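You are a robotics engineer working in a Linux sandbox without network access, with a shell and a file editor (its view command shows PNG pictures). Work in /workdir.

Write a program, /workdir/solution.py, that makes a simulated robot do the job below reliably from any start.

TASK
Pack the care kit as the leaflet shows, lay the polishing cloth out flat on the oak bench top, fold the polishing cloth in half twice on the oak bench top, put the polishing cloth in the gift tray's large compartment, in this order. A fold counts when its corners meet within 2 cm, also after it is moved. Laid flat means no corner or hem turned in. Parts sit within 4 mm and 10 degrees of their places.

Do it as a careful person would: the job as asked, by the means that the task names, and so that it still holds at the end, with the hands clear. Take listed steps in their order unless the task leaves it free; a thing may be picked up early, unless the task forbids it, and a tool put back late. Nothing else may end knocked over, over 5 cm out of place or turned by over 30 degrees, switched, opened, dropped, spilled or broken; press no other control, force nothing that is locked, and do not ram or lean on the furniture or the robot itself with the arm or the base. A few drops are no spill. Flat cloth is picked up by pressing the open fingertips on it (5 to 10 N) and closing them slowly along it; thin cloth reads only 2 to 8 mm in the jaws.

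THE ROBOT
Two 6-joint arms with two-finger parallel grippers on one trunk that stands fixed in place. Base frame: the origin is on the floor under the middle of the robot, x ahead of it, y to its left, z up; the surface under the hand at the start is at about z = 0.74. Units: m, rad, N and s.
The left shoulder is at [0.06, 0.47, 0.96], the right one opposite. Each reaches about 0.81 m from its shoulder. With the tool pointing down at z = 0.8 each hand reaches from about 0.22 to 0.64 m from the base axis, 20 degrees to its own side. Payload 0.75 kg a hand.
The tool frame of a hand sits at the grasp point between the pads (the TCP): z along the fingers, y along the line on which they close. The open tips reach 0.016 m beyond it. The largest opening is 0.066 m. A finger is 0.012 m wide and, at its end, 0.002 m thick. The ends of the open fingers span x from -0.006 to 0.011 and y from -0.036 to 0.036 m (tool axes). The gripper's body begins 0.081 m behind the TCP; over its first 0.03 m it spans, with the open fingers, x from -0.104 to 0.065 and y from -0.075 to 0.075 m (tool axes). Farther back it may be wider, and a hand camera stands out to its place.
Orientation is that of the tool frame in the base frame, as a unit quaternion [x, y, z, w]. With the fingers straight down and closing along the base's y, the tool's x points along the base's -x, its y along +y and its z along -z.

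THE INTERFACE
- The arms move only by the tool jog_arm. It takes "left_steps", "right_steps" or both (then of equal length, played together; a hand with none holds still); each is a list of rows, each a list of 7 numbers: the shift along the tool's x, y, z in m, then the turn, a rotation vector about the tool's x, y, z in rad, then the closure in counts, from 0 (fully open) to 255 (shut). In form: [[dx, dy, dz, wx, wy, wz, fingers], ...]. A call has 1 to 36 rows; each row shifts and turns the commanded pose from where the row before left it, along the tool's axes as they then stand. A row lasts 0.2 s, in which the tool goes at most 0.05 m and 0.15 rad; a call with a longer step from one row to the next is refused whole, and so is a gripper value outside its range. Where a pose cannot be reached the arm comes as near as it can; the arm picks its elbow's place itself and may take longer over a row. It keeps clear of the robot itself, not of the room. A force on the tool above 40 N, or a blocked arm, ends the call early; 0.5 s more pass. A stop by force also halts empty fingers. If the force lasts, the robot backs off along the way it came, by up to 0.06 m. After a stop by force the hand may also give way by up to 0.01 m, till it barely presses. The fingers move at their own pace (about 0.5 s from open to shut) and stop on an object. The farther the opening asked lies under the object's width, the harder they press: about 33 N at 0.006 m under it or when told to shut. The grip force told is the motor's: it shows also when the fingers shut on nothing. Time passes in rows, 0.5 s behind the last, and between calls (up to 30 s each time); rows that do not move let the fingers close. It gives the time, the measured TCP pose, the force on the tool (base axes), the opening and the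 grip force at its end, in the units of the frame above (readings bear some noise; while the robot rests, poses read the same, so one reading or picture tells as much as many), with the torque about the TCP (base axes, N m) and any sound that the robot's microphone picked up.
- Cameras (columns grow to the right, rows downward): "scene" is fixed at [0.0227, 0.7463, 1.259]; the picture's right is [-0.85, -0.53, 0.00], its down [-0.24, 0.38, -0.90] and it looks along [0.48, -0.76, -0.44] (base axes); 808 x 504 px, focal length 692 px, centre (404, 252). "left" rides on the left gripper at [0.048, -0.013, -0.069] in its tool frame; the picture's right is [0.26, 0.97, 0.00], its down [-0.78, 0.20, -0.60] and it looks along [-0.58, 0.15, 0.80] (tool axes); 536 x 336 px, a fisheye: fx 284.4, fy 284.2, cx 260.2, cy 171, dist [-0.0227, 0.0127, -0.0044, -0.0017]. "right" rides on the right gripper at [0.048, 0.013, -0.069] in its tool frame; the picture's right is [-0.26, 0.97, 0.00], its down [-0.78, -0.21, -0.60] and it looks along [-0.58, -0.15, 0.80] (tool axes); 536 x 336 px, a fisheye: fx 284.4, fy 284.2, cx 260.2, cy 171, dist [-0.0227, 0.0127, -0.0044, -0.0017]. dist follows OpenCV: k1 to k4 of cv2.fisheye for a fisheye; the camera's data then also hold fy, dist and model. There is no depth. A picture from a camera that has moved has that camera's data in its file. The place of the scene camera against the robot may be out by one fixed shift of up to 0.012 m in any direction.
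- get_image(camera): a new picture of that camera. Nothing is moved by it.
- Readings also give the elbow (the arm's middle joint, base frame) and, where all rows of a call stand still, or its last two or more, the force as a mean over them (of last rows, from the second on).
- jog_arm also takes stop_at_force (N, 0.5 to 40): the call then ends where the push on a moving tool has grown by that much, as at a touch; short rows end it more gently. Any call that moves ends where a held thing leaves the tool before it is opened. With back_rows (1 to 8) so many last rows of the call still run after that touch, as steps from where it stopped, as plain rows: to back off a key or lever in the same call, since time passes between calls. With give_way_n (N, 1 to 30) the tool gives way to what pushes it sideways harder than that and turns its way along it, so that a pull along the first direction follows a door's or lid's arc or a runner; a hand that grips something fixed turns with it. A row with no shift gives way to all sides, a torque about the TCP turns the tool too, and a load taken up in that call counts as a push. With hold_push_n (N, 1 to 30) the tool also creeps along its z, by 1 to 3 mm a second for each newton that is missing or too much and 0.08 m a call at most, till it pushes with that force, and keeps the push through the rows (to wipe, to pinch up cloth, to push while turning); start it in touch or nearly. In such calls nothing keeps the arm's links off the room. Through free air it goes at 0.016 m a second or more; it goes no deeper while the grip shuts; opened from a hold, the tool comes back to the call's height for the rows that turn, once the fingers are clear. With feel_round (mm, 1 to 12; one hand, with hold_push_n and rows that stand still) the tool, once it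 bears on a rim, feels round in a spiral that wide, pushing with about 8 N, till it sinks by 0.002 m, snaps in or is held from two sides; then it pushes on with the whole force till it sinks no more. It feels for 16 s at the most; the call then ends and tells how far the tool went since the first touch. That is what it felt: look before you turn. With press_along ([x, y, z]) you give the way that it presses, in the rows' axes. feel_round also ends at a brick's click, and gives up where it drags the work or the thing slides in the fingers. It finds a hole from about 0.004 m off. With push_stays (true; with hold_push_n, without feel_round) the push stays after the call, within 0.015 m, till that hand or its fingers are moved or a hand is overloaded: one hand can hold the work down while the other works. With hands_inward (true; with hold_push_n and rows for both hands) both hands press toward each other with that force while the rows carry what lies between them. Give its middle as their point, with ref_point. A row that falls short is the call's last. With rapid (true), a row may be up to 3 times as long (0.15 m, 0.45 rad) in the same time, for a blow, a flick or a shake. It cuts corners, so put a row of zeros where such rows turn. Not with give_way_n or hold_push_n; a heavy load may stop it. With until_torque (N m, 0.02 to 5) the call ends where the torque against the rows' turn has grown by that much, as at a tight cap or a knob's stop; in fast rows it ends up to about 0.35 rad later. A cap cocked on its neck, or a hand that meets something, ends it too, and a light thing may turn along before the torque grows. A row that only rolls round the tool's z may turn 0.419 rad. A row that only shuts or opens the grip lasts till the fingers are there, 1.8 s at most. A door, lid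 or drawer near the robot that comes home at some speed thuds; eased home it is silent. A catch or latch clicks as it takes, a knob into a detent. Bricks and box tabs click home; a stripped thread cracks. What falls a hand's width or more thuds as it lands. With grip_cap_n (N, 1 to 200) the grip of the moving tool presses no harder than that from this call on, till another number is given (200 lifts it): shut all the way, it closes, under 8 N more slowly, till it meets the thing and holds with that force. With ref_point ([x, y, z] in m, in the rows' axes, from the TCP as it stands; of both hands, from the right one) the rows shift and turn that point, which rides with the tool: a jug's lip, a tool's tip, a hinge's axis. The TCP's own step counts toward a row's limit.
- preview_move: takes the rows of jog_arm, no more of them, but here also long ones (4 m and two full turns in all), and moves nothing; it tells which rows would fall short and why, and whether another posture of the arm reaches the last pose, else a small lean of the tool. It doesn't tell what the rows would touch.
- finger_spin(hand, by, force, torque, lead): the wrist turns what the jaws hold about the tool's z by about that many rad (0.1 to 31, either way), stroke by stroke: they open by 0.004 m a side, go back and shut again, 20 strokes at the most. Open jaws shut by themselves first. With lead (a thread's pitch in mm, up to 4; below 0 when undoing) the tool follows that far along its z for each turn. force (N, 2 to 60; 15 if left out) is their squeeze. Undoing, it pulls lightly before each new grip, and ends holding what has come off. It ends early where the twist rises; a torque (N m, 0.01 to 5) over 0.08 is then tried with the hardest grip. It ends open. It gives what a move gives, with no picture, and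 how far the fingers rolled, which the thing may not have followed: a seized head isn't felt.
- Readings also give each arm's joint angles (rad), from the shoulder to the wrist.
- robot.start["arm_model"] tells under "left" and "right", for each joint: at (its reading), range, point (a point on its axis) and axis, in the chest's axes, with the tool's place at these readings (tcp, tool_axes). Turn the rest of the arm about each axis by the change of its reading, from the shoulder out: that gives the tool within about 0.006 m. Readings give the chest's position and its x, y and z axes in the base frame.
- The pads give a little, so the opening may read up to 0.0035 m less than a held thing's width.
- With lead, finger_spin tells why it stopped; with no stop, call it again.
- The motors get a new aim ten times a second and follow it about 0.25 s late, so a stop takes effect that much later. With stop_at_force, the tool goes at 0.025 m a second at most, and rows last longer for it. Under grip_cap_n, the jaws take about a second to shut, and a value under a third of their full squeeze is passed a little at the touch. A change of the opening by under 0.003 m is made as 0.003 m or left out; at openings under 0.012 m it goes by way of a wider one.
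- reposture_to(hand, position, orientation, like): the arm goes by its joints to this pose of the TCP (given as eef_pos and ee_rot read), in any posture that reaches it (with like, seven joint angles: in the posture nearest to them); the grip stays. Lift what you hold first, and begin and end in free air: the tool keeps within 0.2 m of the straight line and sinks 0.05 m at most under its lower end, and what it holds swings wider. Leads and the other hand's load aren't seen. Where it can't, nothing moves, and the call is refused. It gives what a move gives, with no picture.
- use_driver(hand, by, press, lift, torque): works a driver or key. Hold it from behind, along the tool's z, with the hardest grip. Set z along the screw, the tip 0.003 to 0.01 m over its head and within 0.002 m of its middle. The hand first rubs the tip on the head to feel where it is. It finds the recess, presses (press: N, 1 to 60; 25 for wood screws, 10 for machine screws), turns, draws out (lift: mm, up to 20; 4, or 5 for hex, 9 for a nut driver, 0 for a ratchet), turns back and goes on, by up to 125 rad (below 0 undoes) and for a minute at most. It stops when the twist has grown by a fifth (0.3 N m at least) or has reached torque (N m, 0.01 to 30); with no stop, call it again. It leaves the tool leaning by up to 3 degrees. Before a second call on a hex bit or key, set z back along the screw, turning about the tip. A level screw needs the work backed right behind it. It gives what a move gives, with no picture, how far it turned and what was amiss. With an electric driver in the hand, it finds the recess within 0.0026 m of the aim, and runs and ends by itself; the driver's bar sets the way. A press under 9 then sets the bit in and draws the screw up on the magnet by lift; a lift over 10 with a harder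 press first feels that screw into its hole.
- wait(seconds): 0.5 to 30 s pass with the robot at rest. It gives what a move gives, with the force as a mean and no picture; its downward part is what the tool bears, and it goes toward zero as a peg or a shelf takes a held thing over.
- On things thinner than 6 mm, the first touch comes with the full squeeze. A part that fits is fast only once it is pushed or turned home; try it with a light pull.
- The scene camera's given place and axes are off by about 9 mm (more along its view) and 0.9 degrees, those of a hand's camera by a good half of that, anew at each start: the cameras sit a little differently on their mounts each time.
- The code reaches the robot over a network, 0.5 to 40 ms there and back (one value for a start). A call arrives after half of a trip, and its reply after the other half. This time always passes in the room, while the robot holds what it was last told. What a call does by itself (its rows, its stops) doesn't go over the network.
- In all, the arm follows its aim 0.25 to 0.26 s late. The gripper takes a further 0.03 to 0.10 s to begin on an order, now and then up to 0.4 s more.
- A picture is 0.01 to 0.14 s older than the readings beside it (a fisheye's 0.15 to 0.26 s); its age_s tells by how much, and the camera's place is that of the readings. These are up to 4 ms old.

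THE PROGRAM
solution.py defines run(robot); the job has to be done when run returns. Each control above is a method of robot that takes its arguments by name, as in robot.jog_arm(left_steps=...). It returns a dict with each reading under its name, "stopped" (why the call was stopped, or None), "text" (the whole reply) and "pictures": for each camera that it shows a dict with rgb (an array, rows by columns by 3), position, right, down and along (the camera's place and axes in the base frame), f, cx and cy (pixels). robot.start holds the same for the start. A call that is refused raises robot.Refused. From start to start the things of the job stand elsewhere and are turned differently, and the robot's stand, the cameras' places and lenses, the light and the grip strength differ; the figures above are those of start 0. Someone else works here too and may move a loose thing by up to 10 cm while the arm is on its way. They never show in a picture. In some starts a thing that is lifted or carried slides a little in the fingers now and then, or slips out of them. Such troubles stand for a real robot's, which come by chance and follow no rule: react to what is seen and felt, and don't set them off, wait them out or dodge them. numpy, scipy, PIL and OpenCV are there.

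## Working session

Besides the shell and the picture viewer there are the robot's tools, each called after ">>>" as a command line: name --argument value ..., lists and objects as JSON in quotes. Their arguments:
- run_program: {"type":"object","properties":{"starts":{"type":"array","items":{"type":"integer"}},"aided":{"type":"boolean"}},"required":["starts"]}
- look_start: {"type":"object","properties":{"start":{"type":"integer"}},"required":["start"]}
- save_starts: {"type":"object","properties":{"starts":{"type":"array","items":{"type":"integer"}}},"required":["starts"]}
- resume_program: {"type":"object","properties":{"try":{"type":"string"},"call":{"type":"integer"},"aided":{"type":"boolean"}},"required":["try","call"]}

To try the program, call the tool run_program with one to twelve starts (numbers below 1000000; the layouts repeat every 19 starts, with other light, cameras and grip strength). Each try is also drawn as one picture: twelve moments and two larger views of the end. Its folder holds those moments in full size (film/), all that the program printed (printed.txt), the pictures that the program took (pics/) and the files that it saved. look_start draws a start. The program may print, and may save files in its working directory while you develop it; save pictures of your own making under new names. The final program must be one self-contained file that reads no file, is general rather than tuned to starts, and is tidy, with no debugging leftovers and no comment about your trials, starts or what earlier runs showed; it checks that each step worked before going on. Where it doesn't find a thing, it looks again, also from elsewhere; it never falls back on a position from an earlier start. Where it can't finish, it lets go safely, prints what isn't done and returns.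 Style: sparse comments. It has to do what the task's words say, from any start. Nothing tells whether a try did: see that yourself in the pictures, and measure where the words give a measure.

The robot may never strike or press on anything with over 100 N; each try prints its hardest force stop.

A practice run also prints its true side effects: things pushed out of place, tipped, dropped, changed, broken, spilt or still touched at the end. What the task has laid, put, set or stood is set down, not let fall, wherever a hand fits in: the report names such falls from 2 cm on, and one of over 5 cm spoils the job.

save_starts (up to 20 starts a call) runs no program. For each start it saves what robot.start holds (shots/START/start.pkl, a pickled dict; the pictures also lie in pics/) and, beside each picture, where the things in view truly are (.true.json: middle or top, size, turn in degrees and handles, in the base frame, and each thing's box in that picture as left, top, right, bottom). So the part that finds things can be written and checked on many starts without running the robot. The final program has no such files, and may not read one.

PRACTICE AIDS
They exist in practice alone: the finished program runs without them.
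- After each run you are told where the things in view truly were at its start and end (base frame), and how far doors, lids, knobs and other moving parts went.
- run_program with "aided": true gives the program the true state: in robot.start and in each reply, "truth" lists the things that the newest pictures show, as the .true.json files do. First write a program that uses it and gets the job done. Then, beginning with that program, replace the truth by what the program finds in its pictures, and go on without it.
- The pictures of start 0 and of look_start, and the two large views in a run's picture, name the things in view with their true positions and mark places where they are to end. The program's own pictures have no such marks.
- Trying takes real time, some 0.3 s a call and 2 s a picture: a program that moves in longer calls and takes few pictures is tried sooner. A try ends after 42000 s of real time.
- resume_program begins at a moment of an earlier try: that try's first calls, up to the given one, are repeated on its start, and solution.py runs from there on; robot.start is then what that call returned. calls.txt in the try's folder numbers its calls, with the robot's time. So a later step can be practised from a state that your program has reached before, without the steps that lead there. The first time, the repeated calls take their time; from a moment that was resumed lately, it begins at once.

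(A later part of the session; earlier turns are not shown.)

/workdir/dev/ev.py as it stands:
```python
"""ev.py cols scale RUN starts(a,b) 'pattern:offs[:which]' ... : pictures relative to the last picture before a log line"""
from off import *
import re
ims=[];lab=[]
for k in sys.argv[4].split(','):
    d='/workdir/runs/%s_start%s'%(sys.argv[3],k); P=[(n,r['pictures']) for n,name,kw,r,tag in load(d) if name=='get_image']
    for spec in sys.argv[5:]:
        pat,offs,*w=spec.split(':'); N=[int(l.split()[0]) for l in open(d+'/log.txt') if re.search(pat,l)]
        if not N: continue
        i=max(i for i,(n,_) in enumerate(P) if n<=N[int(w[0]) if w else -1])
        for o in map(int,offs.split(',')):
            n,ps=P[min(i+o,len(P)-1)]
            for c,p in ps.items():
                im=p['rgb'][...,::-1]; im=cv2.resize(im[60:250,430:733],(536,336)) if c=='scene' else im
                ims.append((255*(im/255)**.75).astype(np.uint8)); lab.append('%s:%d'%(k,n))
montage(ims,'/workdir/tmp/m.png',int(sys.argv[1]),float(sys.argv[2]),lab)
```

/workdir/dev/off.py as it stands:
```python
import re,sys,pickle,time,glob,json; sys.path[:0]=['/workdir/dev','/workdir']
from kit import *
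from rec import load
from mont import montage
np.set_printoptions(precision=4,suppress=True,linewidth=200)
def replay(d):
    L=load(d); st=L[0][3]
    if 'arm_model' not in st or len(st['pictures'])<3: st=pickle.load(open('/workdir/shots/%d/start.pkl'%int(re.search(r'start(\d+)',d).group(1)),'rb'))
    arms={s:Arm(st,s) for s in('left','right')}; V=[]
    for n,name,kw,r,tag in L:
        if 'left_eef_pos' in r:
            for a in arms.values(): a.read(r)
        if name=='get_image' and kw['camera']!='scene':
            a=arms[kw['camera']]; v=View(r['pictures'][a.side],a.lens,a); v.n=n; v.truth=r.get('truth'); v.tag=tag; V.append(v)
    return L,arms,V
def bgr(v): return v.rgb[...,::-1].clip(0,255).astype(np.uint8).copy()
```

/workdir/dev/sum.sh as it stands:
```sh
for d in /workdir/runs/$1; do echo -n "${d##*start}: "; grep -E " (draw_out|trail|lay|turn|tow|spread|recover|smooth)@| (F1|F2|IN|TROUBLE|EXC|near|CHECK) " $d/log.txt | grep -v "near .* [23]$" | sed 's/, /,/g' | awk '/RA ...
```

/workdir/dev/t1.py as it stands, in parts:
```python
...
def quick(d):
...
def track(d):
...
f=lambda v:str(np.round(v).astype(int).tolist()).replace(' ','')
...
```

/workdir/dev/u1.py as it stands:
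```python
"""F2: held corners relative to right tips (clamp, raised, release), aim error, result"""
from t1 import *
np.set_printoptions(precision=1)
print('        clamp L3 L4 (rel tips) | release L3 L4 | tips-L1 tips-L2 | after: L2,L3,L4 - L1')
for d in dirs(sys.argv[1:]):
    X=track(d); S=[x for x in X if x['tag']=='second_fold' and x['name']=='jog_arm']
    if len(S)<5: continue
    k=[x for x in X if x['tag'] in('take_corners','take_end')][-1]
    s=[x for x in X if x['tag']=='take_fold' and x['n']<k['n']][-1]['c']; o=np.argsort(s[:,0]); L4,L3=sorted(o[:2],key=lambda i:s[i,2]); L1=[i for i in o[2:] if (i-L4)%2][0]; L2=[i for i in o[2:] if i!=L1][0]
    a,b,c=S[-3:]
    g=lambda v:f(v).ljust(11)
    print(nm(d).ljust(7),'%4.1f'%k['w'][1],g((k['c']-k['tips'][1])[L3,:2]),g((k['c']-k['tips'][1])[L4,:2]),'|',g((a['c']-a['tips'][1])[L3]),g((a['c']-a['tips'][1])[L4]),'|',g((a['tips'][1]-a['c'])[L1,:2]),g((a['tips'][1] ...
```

>>> run_program --starts '[0,2,3,4,5,7,8,10,12,13,15,16]' --aided true

```text
start 0: the program ran to its end; ended at 506 s after 256 calls; force stops 0; side effects: care basket was pushed out of place; picture: runs/114_start0/film.png
truly, at the start (base frame, m): silver dip jar middle [0.445, 0.251, 0.772], turned 136.0 degrees; gem wash bottle middle [0.594, 0.18, 0.755], turned -173.0 degrees; rouge stick middle [0.316, 0.266, 0.78], turned 77.0 degrees; polish stick middle [0.387, 0.24, 0.78], turned 2.0 degrees; buffing block middle [0.367, 0.295, 0.771], turned 167.0 degrees; polishing cloth middle [0.572, -0.428, 0.759], its own corners [[0.676, -0.353, 0.781], [0.496, -0.334, 0.745], [0.464, -0.491, 0.745], [0.646, -0.5, 0.747]], 40% lying open; oak bench top top [0.645, 0.085, 0.74], turned -90.0 degrees; gift tray's large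 compartment top [0.396, 0.085, 0.745], turned -90.0 degrees; care goods board middle [0.44, 0.265, 0.744], turned -90.0 degrees; gift tray middle [0.43, 0.085, 0.753], turned -90.0 degrees; care kit leaflet middle [0.77, 0.198, 0.873], turned -87.0 degrees
truly, at the end (base frame, m): silver dip jar middle [0.445, 0.251, 0.772], turned 136.0 degrees; gem wash bottle middle [0.594, 0.18, 0.755], turned -173.0 degrees; rouge stick middle [0.316, 0.266, 0.78], turned 77.0 degrees; polish stick middle [0.387, 0.24, 0.78], turned 2.0 degrees; buffing block middle [0.367, 0.295, 0.771], turned 167.0 degrees; polishing cloth middle [0.393, 0.092, 0.75], its own corners [[0.325, 0.024, 0.746], [0.331, 0.025, 0.76], [0.332, 0.024, 0.757], [0.333, 0.023, 0.748]], 25% lying open; oak bench top top [0.645, 0.085, 0.74], turned -90.0 degrees; gift tray's large compartment top [0.396, 0.085, 0.745], turned -90.0 degrees; gift tray middle [0.43, 0.085, 0.753], turned -90.0 degrees; care goods board middle [0.44, 0.265, 0.744], turned -90.0 degrees

start 2: the program ran to its end; ended at 733 s after 383 calls; force stops 0; side effects: care basket was pushed out of place; picture: runs/114_start2/film.png
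truly, at the start (base frame, m): silver dip jar middle [0.404, 0.24, 0.772], turned 163.0 degrees; gem wash bottle middle [0.562, 0.265, 0.786], turned -90.0 degrees; rouge stick middle [0.507, 0.265, 0.78], turned -90.0 degrees; polish stick middle [0.352, 0.351, 0.75], turned -180.0 degrees; buffing block middle [0.305, 0.242, 0.771], turned -4.0 degrees; polishing cloth middle [0.484, -0.341, 0.759], its own corners [[0.559, -0.238, 0.781], [0.382, -0.275, 0.745], [0.4, -0.434, 0.745], [0.576, -0.387, 0.747]], 41% lying open; oak bench top top [0.645, 0.085, 0.74], turned -90.0 degrees; gift tray's large compartment top [0.396, 0.085, 0.745], turned -90.0 degrees; gift tray middle [0.43, 0.085, 0.753], turned -90.0 degrees; care goods board middle [0.44, 0.265, 0.744], turned -90.0 degrees; small basket middle [0.48, -0.34, 0.77], turned -84.0 degrees
truly, at the end (base frame, m): silver dip jar middle [0.404, 0.24, 0.772], turned 163.0 degrees; gem wash bottle middle [0.562, 0.265, 0.786], turned -90.0 degrees; rouge stick middle [0.507, 0.265, 0.78], turned -90.0 degrees; polish stick middle [0.352, 0.351, 0.75], turned -180.0 degrees; buffing block middle [0.305, 0.242, 0.771], turned -4.0 degrees; polishing cloth middle [0.392, 0.09, 0.749], its own corners [[0.327, 0.02, 0.746], [0.327, 0.027, 0.754], [0.334, 0.02, 0.754], [0.331, 0.019, 0.747]], 26% lying open; oak bench top top [0.645, 0.085, 0.74], turned -90.0 degrees; gift tray's large compartment top [0.396, 0.085, 0.745], turned -90.0 degrees; gift tray middle [0.43, 0.085, 0.753], turned -90.0 degrees; care goods board middle [0.44, 0.265, 0.744], turned -90.0 degrees; teal t-shirt middle [0.627, 0.63, 0.766], its own corners (two of the hem, then the upper outer ends) [[0.604, 0.685, 0.746], [0.651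, 0.66, 0.742], [0.593, 0.621, 0.741], [0.773, 0.632, 0.747]], the middle of its top edge [0.665, 0.591, 0.742], 20% lying open

start 3: the program ran to its end; ended at 518 s after 269 calls; force stops 0; side effects: care basket was pushed out of place; picture: runs/114_start3/film.png
truly, at the start (base frame, m): silver dip jar middle [0.446, 0.293, 0.772], turned 47.0 degrees; gem wash bottle middle [0.625, 0.213, 0.778], turned 59.0 degrees; rouge stick middle [0.556, 0.27, 0.78], turned -42.0 degrees; polish stick middle [0.342, 0.206, 0.77], turned -174.0 degrees; buffing block middle [0.355, 0.333, 0.751], turned 110.0 degrees; polishing cloth middle [0.482, -0.459, 0.759], its own corners [[0.591, -0.393, 0.781], [0.413, -0.36, 0.745], [0.369, -0.514, 0.745], [0.55, -0.537, 0.747]], 40% lying open; oak bench top top [0.645, 0.085, 0.74], turned -90.0 degrees; gift tray's large compartment top [0.396, 0.085, 0.745], turned -90.0 degrees; gift tray middle [0.43, 0.085, 0.753], turned -90.0 degrees; small basket middle [0.479, -0.457, 0.77], turned -106.0 degrees; teal t-shirt middle [0.627, 0.63, 0.766], its own corners (two of the hem, then the upper outer ends) [[0.604, 0.685, 0.746], [0.651, 0.66, 0.742], [0.593, 0.621, 0.741], [0.773, 0.632, 0.747]], the middle of its top edge [0.665, 0.591, 0.742], 20% lying open
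truly, at the end (base frame, m): silver dip jar middle [0.446, 0.293, 0.772], turned 47.0 degrees; gem wash bottle middle [0.625, 0.213, 0.778], turned 59.0 degrees; rouge stick middle [0.556, 0.27, 0.78], turned -42.0 degrees; polish stick middle [0.342, 0.206, 0.77], turned -172.0 degrees; buffing block middle [0.355, 0.333, 0.751], turned 110.0 degrees; polishing cloth middle [0.39, 0.084, 0.75], its own corners [[0.328, 0.012, 0.746], [0.325, 0.02, 0.754], [0.328, 0.011, 0.749], [0.333, 0.014, 0.748]], 27% lying open; oak bench top top [0.645, 0.085, 0.74], turned -90.0 degrees; gift tray's large compartment top [0.396, 0.085, 0.745], turned -90.0 degrees; gift tray middle [0.43, 0.085, 0.753], turned -90.0 degrees; care goods board middle [0.44, 0.265, 0.744], turned -90.0 degrees; care kit leaflet middle [0.779, 0.037, 0.873], turned -91.0 degrees; teal t-shirt middle [0.627, 0.63, 0.766], its own corners (two of the hem, then the upper outer ends) [[0.604, 0.685, 0.746], [0.651, 0.66, 0.742], [0.593, 0.621, 0.741], [0.773, 0.632, 0.747]], the middle of its top edge [0.665, 0.591, 0.742], 20% lying open

start 4: the program ran to its end; ended at 554 s after 284 calls; force stops 0; side effects: care basket was pushed out of place; picture: runs/114_start4/film.png
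truly, at the start (base frame, m): silver dip jar middle [0.443, 0.265, 0.772], turned -90.0 degrees; gem wash bottle middle [0.636, 0.238, 0.755], turned 85.0 degrees; rouge stick middle [0.386, 0.287, 0.78], turned -91.0 degrees; polish stick middle [0.538, 0.344, 0.75], turned -180.0 degrees; buffing block middle [0.326, 0.265, 0.771], turned -90.0 degrees; polishing cloth middle [0.523, -0.386, 0.759], its own corners [[0.632, -0.319, 0.781], [0.454, -0.287, 0.745], [0.411, -0.441, 0.745], [0.592, -0.463, 0.747]], 40% lying open; oak bench top top [0.645, 0.085, 0.74], turned -90.0 degrees; gift tray's large compartment top [0.396, 0.085, 0.745], turned -90.0 degrees; gift tray middle [0.43, 0.085, 0.753], turned -90.0 degrees; care goods board middle [0.44, 0.265, 0.744], turned -90.0 degrees; small basket middle [0.52, -0.384, 0.77], turned -106.0 degrees
truly, at the end (base frame, m): silver dip jar middle [0.443, 0.265, 0.772], turned -90.0 degrees; gem wash bottle middle [0.636, 0.238, 0.755], turned 85.0 degrees; rouge stick middle [0.386, 0.287, 0.78], turned -91.0 degrees; polish stick middle [0.538, 0.344, 0.75], turned -180.0 degrees; buffing block middle [0.326, 0.265, 0.771], turned -90.0 degrees; polishing cloth middle [0.393, 0.093, 0.751], its own corners [[0.308, 0.052, 0.746], [0.36, 0.115, 0.752], [0.338, -0.007, 0.746], [0.315, 0.052, 0.753]], 30% lying open; oak bench top top [0.645, 0.085, 0.74], turned -90.0 degrees; gift tray's large compartment top [0.396, 0.085, 0.745], turned -90.0 degrees; gift tray middle [0.43, 0.085, 0.753], turned -90.0 degrees; care goods board middle [0.44, 0.265, 0.744], turned -90.0 degrees; teal t-shirt middle [0.627, 0.63, 0.766], its own corners (two of the hem, then the upper outer ends) [[0.604, 0.685, 0.746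], [0.651, 0.66, 0.742], [0.593, 0.621, 0.741], [0.773, 0.632, 0.747]], the middle of its top edge [0.665, 0.591, 0.742], 20% lying open

start 5: the program ran to its end; ended at 641 s after 321 calls; force stops 0; side effects: care basket was pushed out of place; picture: runs/114_start5/film.png
truly, at the start (base frame, m): silver dip jar middle [0.326, 0.266, 0.772], turned 96.0 degrees; gem wash bottle middle [0.583, 0.298, 0.786], turned 19.0 degrees; rouge stick middle [0.394, 0.249, 0.78], turned 176.0 degrees; polish stick middle [0.406, 0.348, 0.75], turned 2.0 degrees; buffing block middle [0.524, 0.285, 0.771], turned 37.0 degrees; polishing cloth middle [0.583, -0.443, 0.759], its own corners [[0.709, -0.42, 0.781], [0.555, -0.325, 0.745], [0.458, -0.453, 0.745], [0.619, -0.54, 0.747]], 41% lying open; oak bench top top [0.645, 0.085, 0.74], turned -90.0 degrees; gift tray's large compartment top [0.396, 0.085, 0.745], turned -90.0 degrees; care goods board middle [0.453, 0.269, 0.744], turned -88.0 degrees; gift tray middle [0.43, 0.085, 0.753], turned -90.0 degrees; care kit leaflet middle [0.785, 0.101, 0.873], turned -94.0 degrees
truly, at the end (base frame, m): silver dip jar middle [0.326, 0.266, 0.772], turned 96.0 degrees; gem wash bottle middle [0.583, 0.298, 0.786], turned 19.0 degrees; rouge stick middle [0.394, 0.249, 0.78], turned 176.0 degrees; polish stick middle [0.406, 0.348, 0.75], turned 2.0 degrees; buffing block middle [0.524, 0.285, 0.771], turned 37.0 degrees; polishing cloth middle [0.389, 0.083, 0.75], its own corners [[0.32, 0.014, 0.746], [0.322, 0.021, 0.753], [0.328, 0.013, 0.749], [0.329, 0.012, 0.747]], 26% lying open; oak bench top top [0.645, 0.085, 0.74], turned -90.0 degrees; gift tray's large compartment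 top [0.396, 0.085, 0.745], turned -90.0 degrees; gift tray middle [0.43, 0.085, 0.753], turned -90.0 degrees; care goods board middle [0.453, 0.269, 0.744], turned -88.0 degrees; care kit leaflet middle [0.785, 0.101, 0.873], turned -94.0 degrees; teal t-shirt middle [0.627, 0.63, 0.766], its own corners (two of the hem, then the upper outer ends) [[0.604, 0.685, 0.746], [0.651, 0.66, 0.742], [0.593, 0.621, 0.741], [0.773, 0.632, 0.747]], the middle of its top edge [0.665, 0.591, 0.742], 20% lying open

start 7: the program ran to its end; ended at 619 s after 315 calls; force stops 0; side effects: care basket was pushed out of place; picture: runs/114_start7/film.png
truly, at the start (base frame, m): silver dip jar middle [0.443, 0.265, 0.772], turned -90.0 degrees; gem wash bottle middle [0.558, 0.294, 0.786], turned 25.0 degrees; rouge stick middle [0.544, 0.214, 0.772], turned -174.0 degrees; polish stick middle [0.38, 0.206, 0.77], turned 6.0 degrees; buffing block middle [0.326, 0.265, 0.771], turned -90.0 degrees; polishing cloth middle [0.691, -0.315, 0.759], its own corners [[0.796, -0.241, 0.781], [0.616, -0.22, 0.745], [0.582, -0.377, 0.745], [0.764, -0.387, 0.747]], 40% lying open; oak bench top top [0.645, 0.085, 0.74], turned -90.0 degrees; gift tray's large compartment top [0.396, 0.085, 0.745], turned -90.0 degrees; teal t-shirt middle [0.627, 0.63, 0.766], its own corners (two of the hem, then the upper outer ends) [[0.604, 0.685, 0.746], [0.651, 0.66, 0.742], [0.593, 0.621, 0.741], [0.773, 0.632, 0.747]], the middle of its top edge [0.665, 0.591, 0.742], 20% lying open; gift tray middle [0.43, 0.085, 0.753], turned -90.0 degrees
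truly, at the end (base frame, m): silver dip jar middle [0.443, 0.265, 0.772], turned -90.0 degrees; gem wash bottle middle [0.558, 0.294, 0.786], turned 25.0 degrees; rouge stick middle [0.544, 0.214, 0.772], turned -174.0 degrees; polish stick middle [0.381, 0.206, 0.77], turned 5.0 degrees; buffing block middle [0.326, 0.265, 0.771], turned -90.0 degrees; polishing cloth middle [0.392, 0.092, 0.75], its own corners [[0.319, 0.027, 0.746], [0.332, 0.022, 0.756], [0.332, 0.019, 0.75], [0.327, 0.026, 0.749]], 26% lying open; oak bench top top [0.645, 0.085, 0.74], turned -90.0 degrees; gift tray's large compartment top [0.396, 0.085, 0.745], turned -90.0 degrees; gift tray middle [0.43, 0.085, 0.753], turned -90.0 degrees; care goods board middle [0.44, 0.265, 0.744], turned -90.0 degrees; care kit leaflet middle [0.776, 0.091, 0.873], turned -93.0 degrees

start 8: the program ran to its end; ended at 539 s after 274 calls; force stops 0; side effects: care basket was pushed out of place; picture: runs/114_start8/film.png
truly, at the start (base frame, m): silver dip jar middle [0.456, 0.273, 0.772], turned -86.0 degrees; gem wash bottle middle [0.516, 0.283, 0.786], turned 179.0 degrees; rouge stick middle [0.637, 0.207, 0.75], turned -170.0 degrees; polish stick middle [0.403, 0.286, 0.78], turned 180.0 degrees; buffing block middle [0.294, 0.279, 0.769], turned -131.0 degrees; polishing cloth middle [0.633, -0.456, 0.759], its own corners [[0.699, -0.346, 0.781], [0.526, -0.401, 0.745], [0.559, -0.557, 0.745], [0.73, -0.493, 0.747]], 40% lying open; oak bench top top [0.645, 0.085, 0.74], turned -90.0 degrees; gift tray's large compartment top [0.395, 0.085, 0.745], turned -90.0 degrees; teal t-shirt middle [0.627, 0.63, 0.766], its own corners (two of the hem, then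 the upper outer ends) [[0.604, 0.685, 0.746], [0.651, 0.66, 0.742], [0.593, 0.621, 0.741], [0.773, 0.632, 0.747]], the middle of its top edge [0.665, 0.591, 0.742], 20% lying open; gift tray middle [0.43, 0.085, 0.753], turned -90.0 degrees
truly, at the end (base frame, m): silver dip jar middle [0.456, 0.273, 0.772], turned -86.0 degrees; gem wash bottle middle [0.516, 0.283, 0.786], turned 179.0 degrees; rouge stick middle [0.637, 0.207, 0.75], turned -170.0 degrees; polish stick middle [0.403, 0.286, 0.78], turned 180.0 degrees; polishing cloth middle [0.461, -0.229, 0.743], its own corners [[0.609, -0.09, 0.741], [0.332, -0.092, 0.745], [0.321, -0.361, 0.742], [0.542, -0.347, 0.744]], 95% lying open; oak bench top top [0.645, 0.085, 0.74], turned -90.0 degrees; small basket middle [0.718, -0.474, 0.77], turned -90.0 degrees; care kit leaflet middle [0.79, 0.037, 0.873], turned -80.0 degrees; gift tray middle [0.43, 0.085, 0.753], turned -90.0 degrees; care goods board middle [0.453, 0.272, 0.744], turned -86.0 degrees

start 10: the program ran to its end; ended at 526 s after 273 calls; force stops 0; side effects: care basket was pushed out of place; picture: runs/114_start10/film.png
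truly, at the start (base frame, m): silver dip jar middle [0.447, 0.243, 0.772], turned -78.0 degrees; gem wash bottle middle [0.627, 0.261, 0.756], turned 88.0 degrees; rouge stick middle [0.301, 0.342, 0.75], turned 0.0 degrees; polish stick middle [0.315, 0.206, 0.77], turned 113.0 degrees; buffing block middle [0.326, 0.265, 0.771], turned -90.0 degrees; polishing cloth middle [0.592, -0.406, 0.759], its own corners [[0.633, -0.285, 0.781], [0.475, -0.374, 0.745], [0.54, -0.52, 0.745], [0.694, -0.422, 0.747]], 40% lying open; oak bench top top [0.645, 0.085, 0.74], turned -90.0 degrees; gift tray's large compartment top [0.396, 0.085, 0.745], turned -90.0 degrees; care goods board middle [0.44, 0.265, 0.744], turned -90.0 degrees; gift tray middle [0.43, 0.085, 0.753], turned -90.0 degrees
truly, at the end (base frame, m): silver dip jar middle [0.447, 0.243, 0.772], turned -78.0 degrees; gem wash bottle middle [0.627, 0.261, 0.756], turned 88.0 degrees; rouge stick middle [0.301, 0.342, 0.75], turned 0.0 degrees; polish stick middle [0.315, 0.206, 0.77], turned 112.0 degrees; buffing block middle [0.326, 0.265, 0.771], turned -90.0 degrees; polishing cloth middle [0.388, 0.085, 0.75], its own corners [[0.328, 0.014, 0.746], [0.316, 0.028, 0.749], [0.347, -0.001, 0.747], [0.324, 0.027, 0.748]], 28% lying open; oak bench top top [0.645, 0.085, 0.74], turned -90.0 degrees; gift tray's large compartment top [0.396, 0.085, 0.745], turned -90.0 degrees; gift tray middle [0.43, 0.085, 0.753], turned -90.0 degrees; care goods board middle [0.44, 0.265, 0.744], turned -90.0 degrees; care kit leaflet middle [0.75, 0.059, 0.873], turned -93.0 degrees

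start 12: the program ran to its end; ended at 511 s after 258 calls; force stops 0; side effects: care basket was pushed out of place; picture: runs/114_start12/film.png
truly, at the start (base frame, m): silver dip jar middle [0.455, 0.251, 0.772], turned -118.0 degrees; gem wash bottle middle [0.636, 0.231, 0.755], turned -93.0 degrees; rouge stick middle [0.391, 0.206, 0.769], turned 108.0 degrees; polish stick middle [0.277, 0.283, 0.772], turned 47.0 degrees; buffing block middle [0.34, 0.315, 0.768], turned -17.0 degrees; polishing cloth middle [0.513, -0.402, 0.759], its own corners [[0.621, -0.333, 0.781], [0.442, -0.305, 0.745], [0.402, -0.459, 0.745], [0.583, -0.478, 0.747]], 41% lying open; oak bench top top [0.645, 0.085, 0.74], turned -90.0 degrees; gift tray's large compartment top [0.396, 0.085, 0.745], turned -90.0 degrees; care goods board middle [0.44, 0.265, 0.744], turned -90.0 degrees; gift tray middle [0.43, 0.085, 0.753], turned -90.0 degrees; small basket middle [0.51, -0.4, 0.77], turned -105.0 degrees
truly, at the end (base frame, m): silver dip jar middle [0.455, 0.251, 0.772], turned -118.0 degrees; gem wash bottle middle [0.636, 0.231, 0.755], turned -93.0 degrees; rouge stick middle [0.391, 0.206, 0.769], turned 108.0 degrees; polish stick middle [0.277, 0.283, 0.772], turned 47.0 degrees; buffing block middle [0.34, 0.316, 0.768], turned -17.0 degrees; polishing cloth middle [0.391, 0.089, 0.75], its own corners [[0.326, 0.019, 0.746], [0.329, 0.023, 0.757], [0.336, 0.012, 0.749], [0.334, 0.015, 0.747]], 26% lying open; oak bench top top [0.645, 0.085, 0.74], turned -90.0 degrees; gift tray's large compartment top [0.396, 0.085, 0.745], turned -90.0 degrees; gift tray middle [0.43, 0.085, 0.753], turned -90.0 degrees; care goods board middle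 [0.44, 0.265, 0.744], turned -90.0 degrees; care kit leaflet middle [0.792, 0.108, 0.873], turned -100.0 degrees

start 13: the program ran to its end; ended at 777 s after 398 calls; force stops 0; side effects: care basket was pushed out of place; picture: runs/114_start13/film.png
truly, at the start (base frame, m): silver dip jar middle [0.489, 0.235, 0.772], turned 81.0 degrees; gem wash bottle middle [0.398, 0.267, 0.786], turned -148.0 degrees; rouge stick middle [0.336, 0.341, 0.75], turned 180.0 degrees; polish stick middle [0.285, 0.35, 0.75], turned 6.0 degrees; buffing block middle [0.326, 0.265, 0.771], turned -90.0 degrees; polishing cloth middle [0.705, -0.418, 0.759], its own corners [[0.786, -0.319, 0.781], [0.607, -0.347, 0.745], [0.616, -0.507, 0.745], [0.795, -0.469, 0.747]], 40% lying open; oak bench top top [0.645, 0.085, 0.74], turned -90.0 degrees; gift tray's large compartment top [0.396, 0.085, 0.745], turned -90.0 degrees; gift tray middle [0.43, 0.085, 0.753], turned -90.0 degrees; care goods board middle [0.44, 0.265, 0.744], turned -90.0 degrees
truly, at the end (base frame, m): silver dip jar middle [0.489, 0.235, 0.772], turned 81.0 degrees; gem wash bottle middle [0.398, 0.267, 0.786], turned -148.0 degrees; rouge stick middle [0.336, 0.341, 0.75], turned 180.0 degrees; polish stick middle [0.285, 0.35, 0.75], turned 6.0 degrees; buffing block middle [0.326, 0.265, 0.771], turned -90.0 degrees; polishing cloth middle [0.394, 0.094, 0.752], its own corners [[0.316, 0.021, 0.746], [0.37, 0.127, 0.748], [0.336, 0.014, 0.746], [0.334, 0.048, 0.746]], 27% lying open; oak bench top top [0.645, 0.085, 0.74], turned -90.0 degrees; gift tray's large compartment top [0.396, 0.085, 0.745], turned -90.0 degrees; gift tray middle [0.43, 0.085, 0.753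], turned -90.0 degrees; care goods board middle [0.44, 0.265, 0.744], turned -90.0 degrees; care kit leaflet middle [0.751, 0.112, 0.873], turned -101.0 degrees

start 15: the program ran to its end; ended at 535 s after 274 calls; force stops 0; side effects: care basket was pushed out of place; picture: runs/114_start15/film.png
truly, at the start (base frame, m): silver dip jar middle [0.51, 0.313, 0.769], turned 91.0 degrees; gem wash bottle middle [0.389, 0.298, 0.786], turned 175.0 degrees; rouge stick middle [0.514, 0.249, 0.78], turned 118.0 degrees; polish stick middle [0.433, 0.285, 0.78], turned -125.0 degrees; buffing block middle [0.267, 0.323, 0.751], turned -74.0 degrees; polishing cloth middle [0.49, -0.396, 0.759], its own corners [[0.601, -0.333, 0.781], [0.424, -0.295, 0.745], [0.375, -0.447, 0.745], [0.555, -0.476, 0.747]], 40% lying open; oak bench top top [0.645, 0.085, 0.74], turned -90.0 degrees; gift tray's large compartment top [0.396, 0.085, 0.745], turned -90.0 degrees; care goods board middle [0.443, 0.276, 0.744], turned -99.0 degrees; gift tray middle [0.43, 0.085, 0.753], turned -90.0 degrees; small basket middle [0.487, -0.394, 0.77], turned -108.0 degrees; care kit leaflet middle [0.792, 0.153, 0.873], turned -107.0 degrees
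truly, at the end (base frame, m): silver dip jar middle [0.51, 0.313, 0.769], turned 91.0 degrees; gem wash bottle middle [0.389, 0.298, 0.786], turned 175.0 degrees; rouge stick middle [0.514, 0.249, 0.78], turned 118.0 degrees; polish stick middle [0.433, 0.285, 0.78], turned -125.0 degrees; buffing block middle [0.267, 0.323, 0.751], turned -74.0 degrees; polishing cloth middle [0.388, 0.095, 0.75], its own corners [[0.309, 0.04, 0.746], [0.315, 0.045, 0.752], [0.315, 0.04, 0.751], [0.315, 0.037, 0.746]], 26% lying open; oak bench top top [0.645, 0.085, 0.74], turned -90.0 degrees; gift tray's large compartment top [0.395, 0.085, 0.745], turned -90.0 degrees; gift tray middle [0.43, 0.085, 0.753], turned -90.0 degrees; care goods board middle [0.443, 0.276, 0.744], turned -99.0 degrees; care kit leaflet middle [0.792, 0.153, 0.873], turned -107.0 degrees

start 16: the program ran to its end; ended at 575 s after 285 calls; force stops 0; side effects: care basket was pushed out of place; picture: runs/114_start16/film.png
truly, at the start (base frame, m): silver dip jar middle [0.446, 0.282, 0.772], turned -124.0 degrees; gem wash bottle middle [0.578, 0.291, 0.786], turned -110.0 degrees; rouge stick middle [0.343, 0.338, 0.75], turned 179.0 degrees; polish stick middle [0.526, 0.342, 0.75], turned 180.0 degrees; buffing block middle [0.306, 0.265, 0.771], turned 180.0 degrees; polishing cloth middle [0.532, -0.412, 0.759], its own corners [[0.575, -0.292, 0.781], [0.416, -0.378, 0.745], [0.477, -0.525, 0.745], [0.633, -0.431, 0.747]], 40% lying open; oak bench top top [0.645, 0.085, 0.74], turned -90.0 degrees; gift tray's large compartment top [0.396, 0.085, 0.745], turned -90.0 degrees; gift tray middle [0.43, 0.085, 0.753], turned -90.0 degrees; care goods board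 middle [0.444, 0.26, 0.744], turned -90.0 degrees; small basket middle [0.528, -0.413, 0.77], turned -67.0 degrees; care kit leaflet middle [0.76, -0.011, 0.873], turned -91.0 degrees
truly, at the end (base frame, m): silver dip jar middle [0.446, 0.282, 0.772], turned -124.0 degrees; gem wash bottle middle [0.578, 0.291, 0.786], turned -110.0 degrees; rouge stick middle [0.343, 0.338, 0.75], turned 179.0 degrees; polish stick middle [0.526, 0.342, 0.75], turned 180.0 degrees; buffing block middle [0.306, 0.265, 0.771], turned 180.0 degrees; polishing cloth middle [0.39, 0.093, 0.75], its own corners [[0.327, 0.021, 0.746], [0.321, 0.033, 0.754], [0.33, 0.021, 0.75], [0.334, 0.022, 0.748]], 27% lying open; oak bench top top [0.645, 0.085, 0.74], turned -90.0 degrees; gift tray's large compartment top [0.396, 0.085, 0.745], turned -90.0 degrees; gift tray middle [0.43, 0.085, 0.753], turned -90.0 degrees; care goods board middle [0.444, 0.26, 0.744], turned -90.0 degrees; care kit leaflet middle [0.76, -0.011, 0.873], turned -91.0 degrees
```

```bash
cd /workdir/dev; sh sum.sh '114_*' | sed -E 's/\[\[[^}]*\]\] ([0-9]+ [0-9]+)\}/\1}/g'
```

```text
0: draw_out35 u36 w98 lay98 smooth99 w98 FLAT.98(133,t260) {160  F1 [[1,-4,-9],[-7,3,-8]]} u51 {211  F2 11 16} u27 {244  IN 12 21} {254  IN 8 15} 
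10: draw_out35 u37 u36 u36 u36 w00 lay00 w98 FLAT.98(156,t293) {183  F1 [[-3,-2,-5],[-11,0,-10]]} u50 {234  F2 45 46} u27 {267  IN 42 42} recover28 
12: draw_out30 u31 u31 w98 lay98 w98 FLAT.98(137,t265) {162  F1 [[-5,-5,-10],[-12,6,-5]]} u51 {213  F2 14 15} u27 {246  IN 13 16} {256  IN 13 15} 
13: draw_out33 trail41 u41 w98 lay98 smooth98 w99 FLAT.99(153,t295) {180  F1 [[-37,57,-3],[-35,5,-5]]} {180  CHECK [150,310] 0.52} w55 u55 w00 lay00 smooth00 w00 FLAT.00(273,t530) {300  F1 [[-29,32,-3],[-34,4,-6]]} u54 {351  F2 120 120} u27 {384  IN 119 119} {394  IN 119 119} 
15: draw_out36 u36 u36 u36 w00 lay00 smooth00 w98 FLAT.98(159,t303) {184  F1 [[-2,-3,0],[-9,4,2]]} u51 {235  F2 7 8} u26 {268  IN 8 10} recover26 
16: draw_out34 u35 u36 w00 lay00 smooth99 w99 u98 FLAT.98(162,t333) {187  F1 [[2,-4,-4],[-6,-1,-5]]} u51 {238  F2 6 9} u26 {271  IN 16 18} {281  IN 17 18} 
2: draw_out36 u37 u37 u37 u37 u37 u37 u37 w98 lay98 w99 smooth00 u96 smooth97 smooth98 u97 w99 w00 FLAT.00(258,t486) {285  F1 [[-2,2,-1],[-12,3,-3]]} u51 {336  F2 8 12} u26 {369  IN 11 13} {379  IN 10 11} 
3: draw_out35 u35 u36 w99 lay99 smooth00 w00 FLAT.00(144,t274) {171  F1 [[3,-1,-8],[-6,4,-3]]} u50 {222  F2 6 7} u26 {255  IN 11 13} {265  IN 10 12} 
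4: draw_out33 u34 w98 lay98 smooth99 smooth99 smooth99 w00 u99 FLAT.99(159,t305) {186  F1 [[-1,-6,-6],[-12,3,-10]]} u49 {237  F2 120 123} u26 {270  IN 117 117} {280  IN 124 124} 
5: draw_out37 u37 u36 w00 lay00 smooth00 u97 smooth97 smooth00 u97 w00 w00 FLAT.00(198,t398) {223  F1 [[-2,-3,-4],[-10,3,-6]]} u51 {274  F2 10 10} u26 {307  IN 11 13} {317  IN 11 13} 
7: draw_out37 u39 u38 u38 u38 u37 w99 lay99 smooth00 smooth99 w00 FLAT.00(190,t374) {217  F1 [[-2,-7,-3],[-5,3,-5]]} u51 {268  F2 24 25} u26 {301  IN 16 19} {311  IN 15 17} 
8: draw_out35 u39 u39 u39 u39 u39 u39 u39 w82 lay82 w83 w92 w92 w93 w93 w92 w95 lay95 !spread {274  EXC SystemError('time') [('run',63),('finish',2400),('spread',2158),('} 
```

```bash
cd /workdir/dev; python3 u1.py 114; python3 - <<'EOF'
from t1 import *
for k in (4,10,7,3):
    X=track('/workdir/runs/114_start%d'%k); print(k)
    for x in X:
        if x['tag'] in('take_end','take_corners','second_fold') and x['name']=='jog_arm': print(x['n'],x['tag'][-4:],x['arms'],f(x['tips']),f(x['w']),f(x['c']) if x['fresh'] else '')
EOF
python3 ev.py 5 .6 114 4,10,7 'take_end@:0,2' 'release \[:-1,0:-1' 'second_fold@:2'
```

```text
        clamp L3 L4 (rel tips) | release L3 L4 | tips-L1 tips-L2 | after: L2,L3,L4 - L1
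114_0    2.5 [-14,-27]   [-18,-26]   | [14,-30,0]  [14,-29,11] | [-14,39]    [-14,31]    | [1,7]       [5,10]      [5,7]       90
114_10   3.4 [-19,-24]   [-15,-24]   | [29,-8,22]  [20,-20,13] | [-18,38]    [-4,40]     | [-15,-2]    [23,23]     [-1,3]      84
114_12   2.6 [-12,-30]   [-22,-23]   | [15,-28,1]  [13,-26,13] | [-7,41]     [-10,35]    | [4,6]       [10,10]     [8,8]       92
114_13   7.0 [-10,-56]   [-15,-26]   | [-84,12,-8] [25,-18,19] | [9,36]      [-22,38]    | [32,-2]     [-73,48]    [42,13]     70
114_15   2.5 [-14,-31]   [-9,-33]    | [18,-31,6]  [14,-33,-3] | [-16,36]    [-12,42]    | [-3,-5]     [-2,-1]     [0,1]       90
114_16   2.4 [-6,-29]    [-15,-28]   | [14,-31,1]  [17,-32,8]  | [-17,38]    [-15,31]    | [-2,6]      [-1,4]      [-1,1]      91
114_2    3.1 [-8,-34]    [-18,-33]   | [9,-32,3]   [12,-33,10] | [-15,40]    [-14,37]    | [-1,3]      [2,8]       [2,4]       90
114_3    2.5 [-13,-38]   [-18,-36]   | [17,-34,3]  [17,-32,11] | [-16,40]    [-13,34]    | [-3,5]      [2,2]       [1,2]       87
114_4    1.9 [-12,-28]   [-25,-22]   | [12,-26,5]  [-71,40,16] | [-11,48]    [-11,39]    | [1,7]       [35,32]     [-77,75]    72
114_5    2.6 [-7,-34]    [-17,-31]   | [19,-29,-3] [19,-29,7]  | [-15,41]    [-18,34]    | [3,7]       [5,9]       [4,7]       90
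114_7    2.5 [-14,-35]   [-18,-32]   | [18,-34,1]  [17,-33,9]  | [-12,42]    [-16,33]    | [5,8]       [21,12]     [16,10]     90
4
206 _end r [[322,420,274],[324,-421,279]] [25,66] [[610,-233,1],[330,-227,2],[342,-230,12],[611,-228,7]]
212 _end l [[354,-134,31],[324,-422,278]] [3,66] [[610,-232,1],[330,-229,2],[338,-232,11],[610,-226,7]]
213 _end l [[352,-138,36],[324,-422,278]] [3,66] [[608,-230,1],[328,-230,2],[337,-233,12],[608,-223,7]]
214 ners r [[352,-138,37],[353,-243,67]] [3,50] [[608,-230,1],[328,-230,2],[337,-233,12],[608,-223,7]]
216 ners r [[352,-138,37],[341,-183,29]] [3,50] [[608,-230,1],[328,-230,2],[337,-233,12],[608,-223,7]]
217 ners r [[352,-138,37],[368,-210,27]] [3,50] [[608,-230,1],[328,-230,2],[340,-236,15],[608,-223,7]]
218 ners r [[352,-138,37],[351,-207,10]] [3,2] [[606,-231,1],[326,-229,2],[339,-235,14],[606,-224,7]]
219 fold lr [[299,-114,174],[300,-187,179]] [3,2] [[425,-195,1],[283,-159,76],[305,-213,190],[426,-188,6]]
222 fold lr [[357,-69,107],[349,-142,103]] [3,2] [[412,-194,1],[289,-101,28],[360,-166,111],[413,-186,7]]
225 fold lr [[415,-73,53],[392,-140,52]] [3,2] [[412,-194,1],[326,-108,31],[406,-165,56],[413,-186,7]]
227 fold lr [[426,-78,19],[403,-146,13]] [3,2] [[414,-194,1],[332,-106,29],[415,-172,18],[414,-185,10]]
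229 fold lr [[432,-74,13],[397,-149,17]] [18,18] [[419,-193,1],[333,-113,29],[415,-170,20],[419,-186,8]]
230 fold lr [[442,-71,67],[432,-150,75]] [18,18] [[419,-193,1],[342,-118,27],[454,-161,1],[420,-186,7]]
10
203 _end r [[325,421,274],[326,-420,280]] [25,66] [[621,-231,1],[342,-237,1],[352,-238,11],[624,-228,6]]
209 _end l [[354,-122,14],[327,-421,280]] [3,66] [[615,-231,1],[339,-238,1],[338,-222,12],[613,-229,6]]
210 _end l [[358,-133,54],[327,-421,280]] [3,66] [[615,-231,1],[338,-237,1],[343,-224,14],[613,-229,6]]
211 ners r [[358,-134,55],[364,-256,67]] [3,50] [[615,-231,1],[338,-237,1],[343,-224,14],[613,-229,6]]
213 ners r [[358,-134,55],[347,-178,28]] [3,50] [[615,-231,1],[338,-237,1],[343,-224,14],[613,-229,6]]
214 ners r [[358,-133,55],[375,-207,27]] [3,50] [[615,-231,1],[347,-233,20],[347,-231,33],[613,-229,6]]
215 ners r [[358,-133,55],[357,-204,10]] [3,3] [[611,-232,1],[342,-228,17],[338,-228,32],[599,-236,6]]
216 fold lr [[308,-123,180],[307,-205,176]] [3,3] [[433,-253,2],[309,-228,195],[314,-216,207],[419,-256,6]]
219 fold lr [[363,-126,109],[348,-209,102]] [3,3] [[428,-253,1],[357,-232,119],[364,-220,132],[414,-255,6]]
222 fold lr [[412,-137,58],[393,-219,51]] [3,3] [[428,-253,1],[409,-240,66],[418,-227,76],[414,-255,6]]
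224 fold lr [[425,-132,18],[408,-214,13]] [3,4] [[426,-252,2],[428,-234,26],[437,-222,35],[412,-254,8]]
226 fold lr [[426,-131,17],[403,-216,19]] [18,19] [[426,-252,1],[421,-245,26],[434,-222,41],[412,-254,6]]
227 fold lr [[437,-130,68],[437,-215,77]] [18,19] [[427,-252,2],[426,-249,9],[450,-229,1],[412,-254,6]]
7
237 _end r [[324,419,276],[326,-418,277]] [25,66] [[613,-234,1],[334,-232,1],[338,-236,6],[615,-228,5]]
243 _end l [[349,-119,20],[325,-419,277]] [2,66] [[613,-234,2],[336,-239,1],[341,-243,6],[615,-227,5]]
244 _end l [[351,-129,55],[325,-419,277]] [2,66] [[610,-233,2],[333,-237,1],[337,-242,6],[612,-226,5]]
245 ners r [[349,-129,55],[357,-247,68]] [2,50] [[609,-232,2],[332,-237,1],[337,-242,6],[611,-226,5]]
247 ners r [[349,-129,55],[342,-170,29]] [2,50] [[609,-232,2],[332,-237,1],[337,-242,6],[611,-226,5]]
248 ners r [[349,-129,55],[371,-217,25]] [2,50] [[609,-232,2],[336,-244,6],[341,-249,9],[611,-225,5]]
249 ners r [[349,-129,55],[353,-211,11]] [2,2] [[602,-235,2],[335,-243,11],[339,-246,11],[608,-226,5]]
250 fold lr [[307,-106,180],[306,-197,177]] [2,2] [[431,-228,2],[303,-229,194],[306,-232,187],[436,-218,6]]
253 fold lr [[364,-88,108],[352,-178,102]] [2,2] [[421,-228,2],[356,-210,118],[360,-213,111],[426,-218,6]]
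256 fold lr [[420,-96,56],[395,-183,54]] [2,2] [[421,-228,2],[407,-216,67],[408,-218,59],[426,-218,6]]
258 fold lr [[434,-100,17],[408,-186,15]] [2,2] [[420,-228,1],[425,-219,24],[426,-220,16],[424,-219,4]]
260 fold lr [[439,-96,16],[402,-191,15]] [19,18] [[414,-231,2],[425,-219,21],[427,-220,16],[420,-222,5]]
261 fold lr [[448,-93,68],[438,-192,73]] [19,18] [[415,-231,1],[431,-221,14],[436,-219,7],[420,-223,2]]
3
191 _end r [[323,420,276],[324,-421,278]] [25,66] [[619,-231,1],[340,-234,2],[346,-238,6],[617,-230,9]]
197 _end l [[357,-118,17],[323,-422,278]] [2,66] [[619,-231,1],[341,-238,2],[347,-241,5],[617,-230,9]]
198 _end l [[359,-128,55],[323,-422,278]] [2,66] [[619,-230,1],[340,-237,1],[345,-241,4],[616,-229,9]]
199 ners r [[359,-128,55],[360,-249,67]] [2,50] [[619,-230,1],[340,-237,1],[345,-241,4],[616,-229,9]]
201 ners r [[359,-128,55],[346,-170,31]] [2,50] [[619,-230,1],[340,-237,1],[345,-241,4],[616,-229,9]]
202 ners r [[359,-128,55],[377,-211,25]] [2,50] [[618,-230,1],[344,-244,7],[348,-246,7],[616,-229,9]]
203 ners r [[359,-128,55],[362,-206,11]] [2,2] [[615,-231,1],[344,-242,12],[349,-244,13],[613,-230,9]]
204 fold lr [[300,-111,177],[300,-200,177]] [2,2] [[425,-231,1],[298,-232,193],[304,-236,187],[423,-227,9]]
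207 fold lr [[349,-100,109],[341,-188,103]] [2,2] [[416,-232,1],[346,-221,119],[351,-223,112],[412,-225,9]]
210 fold lr [[399,-103,57],[382,-189,51]] [2,2] [[416,-232,1],[396,-222,65],[397,-224,58],[412,-225,9]]
212 fold lr [[420,-107,21],[400,-191,14]] [2,2] [[416,-232,1],[417,-224,25],[417,-226,17],[413,-226,7]]
214 fold lr [[422,-105,18],[392,-195,16]] [18,18] [[414,-233,1],[412,-227,23],[416,-226,16],[411,-226,9]]
215 fold lr [[431,-101,68],[428,-195,74]] [18,18] [[414,-232,1],[415,-230,8],[416,-230,4],[411,-227,3]]
```

View /workdir/tmp/m.png

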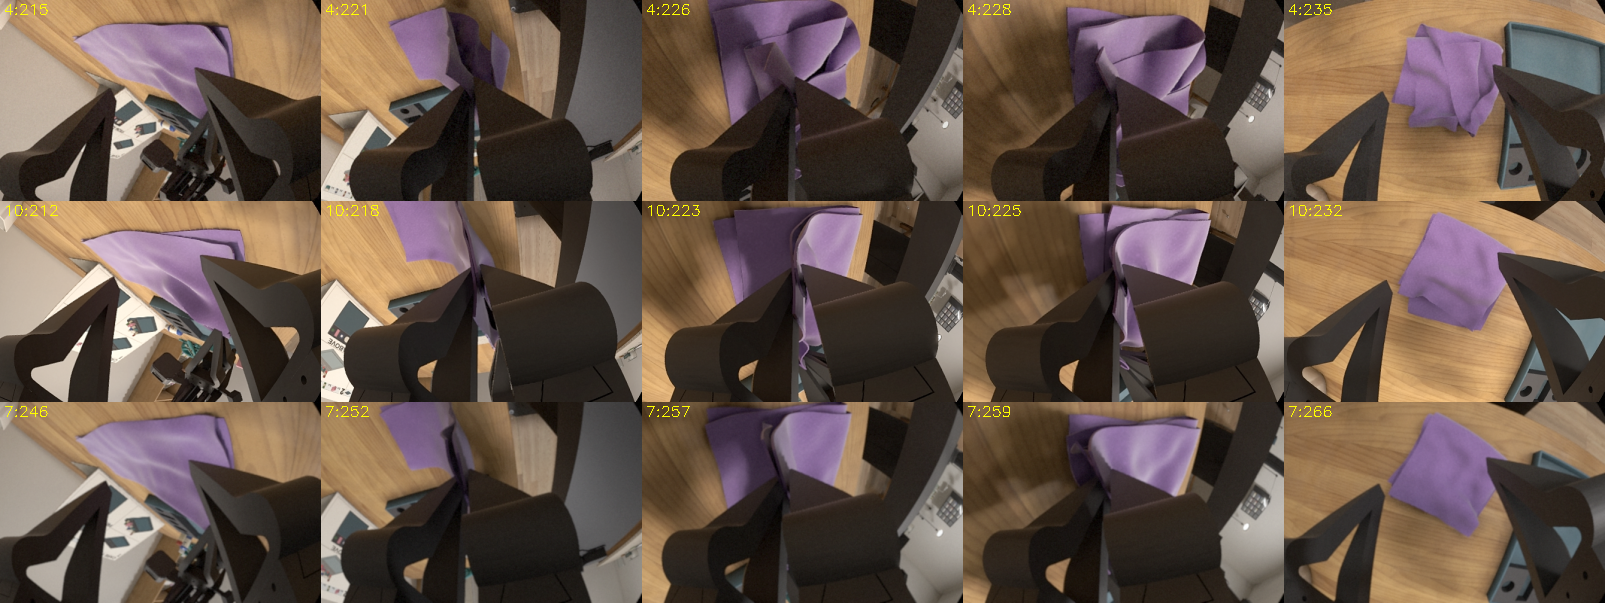

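```bash
cd /workdir/dev; python3 - <<'EOF'
from t1 import *
for k in (4,10,3):
    d='/workdir/runs/114_start%d'%k; X=track(d); print(k); Q={x[0]:x for x in quick(d)}
    n0=[x['n'] for x in X if x['tag']=='take_end'][0]
    for x in X:
        if n0<x['n']<n0+8 and x['name']=='jog_arm': r=Q[x['n']]; print(x['n'],x['tag'][-4:],f(x['tips'][0]),'%.1f'%x['w'][0],f(x['F'][0]),f(x['c']),np.round(r[3]['left_joint angles'],2),len(r[2]['left_steps']),x['stopped'] or '',r[3]['text'][:0])
    if k==4: print(Q[212][3]['text'][:400]); print(Q[213][3]['text'][:400])
EOF
python3 ev.py 4 .75 114 4,10,3 'take_fold@:0:0' ' F1 :1,3,4'
```

```text
4
207 fold [342,-89,57] 39.9 [-9,15,4] [[610,-233,1],[330,-227,2],[342,-230,12],[611,-228,7]] [0.98 0.84 0.   1.22 0.61 0.64 0.58] 18  
209 fold [352,-113,23] 39.9 [-6,10,5] [[610,-233,1],[330,-227,2],[342,-230,12],[611,-228,7]] [0.98 0.99 0.   1.04 0.61 0.65 0.6 ] 6  
210 fold [354,-115,18] 40.1 [-8,16,12] [[610,-233,1],[330,-227,2],[342,-230,12],[611,-228,7]] [0.98 1.   0.   1.04 0.62 0.63 0.59] 2  
211 fold [354,-133,11] 2.7 [2,-2,6] [[610,-233,1],[331,-230,2],[339,-232,11],[610,-226,7]] [1.   1.06 0.   0.96 0.63 0.61 0.58] 16  
212 _end [354,-134,31] 2.7 [8,-13,-2] [[610,-232,1],[330,-229,2],[338,-232,11],[610,-226,7]] [0.95 1.   0.   1.16 1.24 0.5  0.01] 8  
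213 _end [352,-138,36] 2.7 [-2,2,-8] [[608,-230,1],[328,-230,2],[337,-233,12],[608,-223,7]] [0.96 0.99 0.   1.14 1.2  0.5  0.05] 2  
clock: 424.1
left_eef_pos: [0.3709, -0.1239, 0.7858]
left_ee_rot: [-0.022, 0.898, -0.44, -0.008]
left_ft_force: [8.1, -13.0, -1.5]
left_ft_torque: [0.77, -0.18, 0.09]
left_width: 0.0027
left_grasp_force: 24.7
left_joint angles: [0.953, 0.997, 0.0, 1.155, 1.237, 0.501, 0.01]
left_elbow: [0.2251, 0.2381, 1.073]
right_eef_pos: [0.3298, -0.4257, 1.0326]
right_ee_rot: [0.04, 0.999, -0.002, 0.01]
right_
clock: 425.0
left_eef_pos: [0.3679, -0.1274, 0.7912]
left_ee_rot: [-0.02, 0.898, -0.439, -0.009]
left_ft_force: [-1.7, 2.1, -7.5]
left_ft_torque: [-0.03, -0.14, 0.34]
left_width: 0.0027
left_grasp_force: 24.9
left_joint angles: [0.96, 0.99, 0.0, 1.145, 1.204, 0.504, 0.051]
left_elbow: [0.222, 0.2379, 1.075]
right_eef_pos: [0.3298, -0.4257, 1.0326]
right_ee_rot: [0.04, 0.999, -0.002, 0.01]
right_ft
10
204 fold [350,-94,60] 40.3 [-9,16,4] [[621,-231,1],[342,-237,1],[352,-238,11],[624,-228,6]] [1.   0.85 0.   1.2  0.47 0.68 0.67] 19  
206 fold [356,-105,23] 40.3 [-8,13,5] [[621,-231,1],[342,-237,1],[352,-238,11],[624,-228,6]] [1.   0.96 0.   1.11 0.49 0.66 0.65] 5  
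207 fold [356,-107,17] 40.6 [-11,18,10] [[621,-231,1],[342,-237,1],[352,-238,11],[624,-228,6]] [1.   0.98 0.   1.1  0.51 0.64 0.62] 2  
208 fold [357,-126,9] 3.6 [-1,-2,7] [[619,-231,1],[342,-240,1],[342,-226,10],[617,-230,6]] [1.02 1.04 0.   1.02 0.52 0.62 0.62] 16  
209 _end [354,-122,14] 3.1 [10,-16,-10] [[615,-231,1],[339,-238,1],[338,-222,12],[613,-229,6]] [ 0.98  0.99  0.    1.23  1.18  0.5  -0.01] 8  
210 _end [358,-133,54] 3.1 [2,-2,-8] [[615,-231,1],[338,-237,1],[343,-224,14],[613,-229,6]] [0.98 0.94 0.   1.22 1.16 0.51 0.02] 2  
3
192 fold [347,-90,58] 40.3 [-10,16,4] [[619,-231,1],[340,-234,2],[346,-238,6],[617,-230,9]] [1.02 0.85 0.   1.2  0.43 0.66 0.66] 19  
194 fold [352,-101,22] 40.3 [-11,18,5] [[619,-231,1],[340,-234,2],[346,-238,6],[617,-230,9]] [1.02 0.96 0.   1.14 0.47 0.62 0.62] 5  
195 fold [354,-104,19] 40.3 [-10,18,10] [[619,-231,1],[340,-234,2],[346,-238,6],[617,-230,9]] [1.02 0.97 0.   1.13 0.49 0.6  0.59] 2  
196 fold [361,-120,8] 2.3 [4,-6,5] [[619,-231,1],[342,-238,2],[348,-242,5],[617,-230,9]] [1.02 1.04 0.   1.04 0.5  0.58 0.57] 16  
197 _end [357,-118,17] 2.2 [9,-14,-10] [[619,-231,1],[341,-238,2],[347,-241,5],[617,-230,9]] [ 0.98  0.99  0.    1.23  1.14  0.5  -0.03] 8  
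198 _end [359,-128,55] 2.2 [0,2,-8] [[619,-230,1],[340,-237,1],[345,-241,4],[616,-229,9]] [ 0.98  0.93  0.    1.23  1.14  0.5  -0.02] 2  
```

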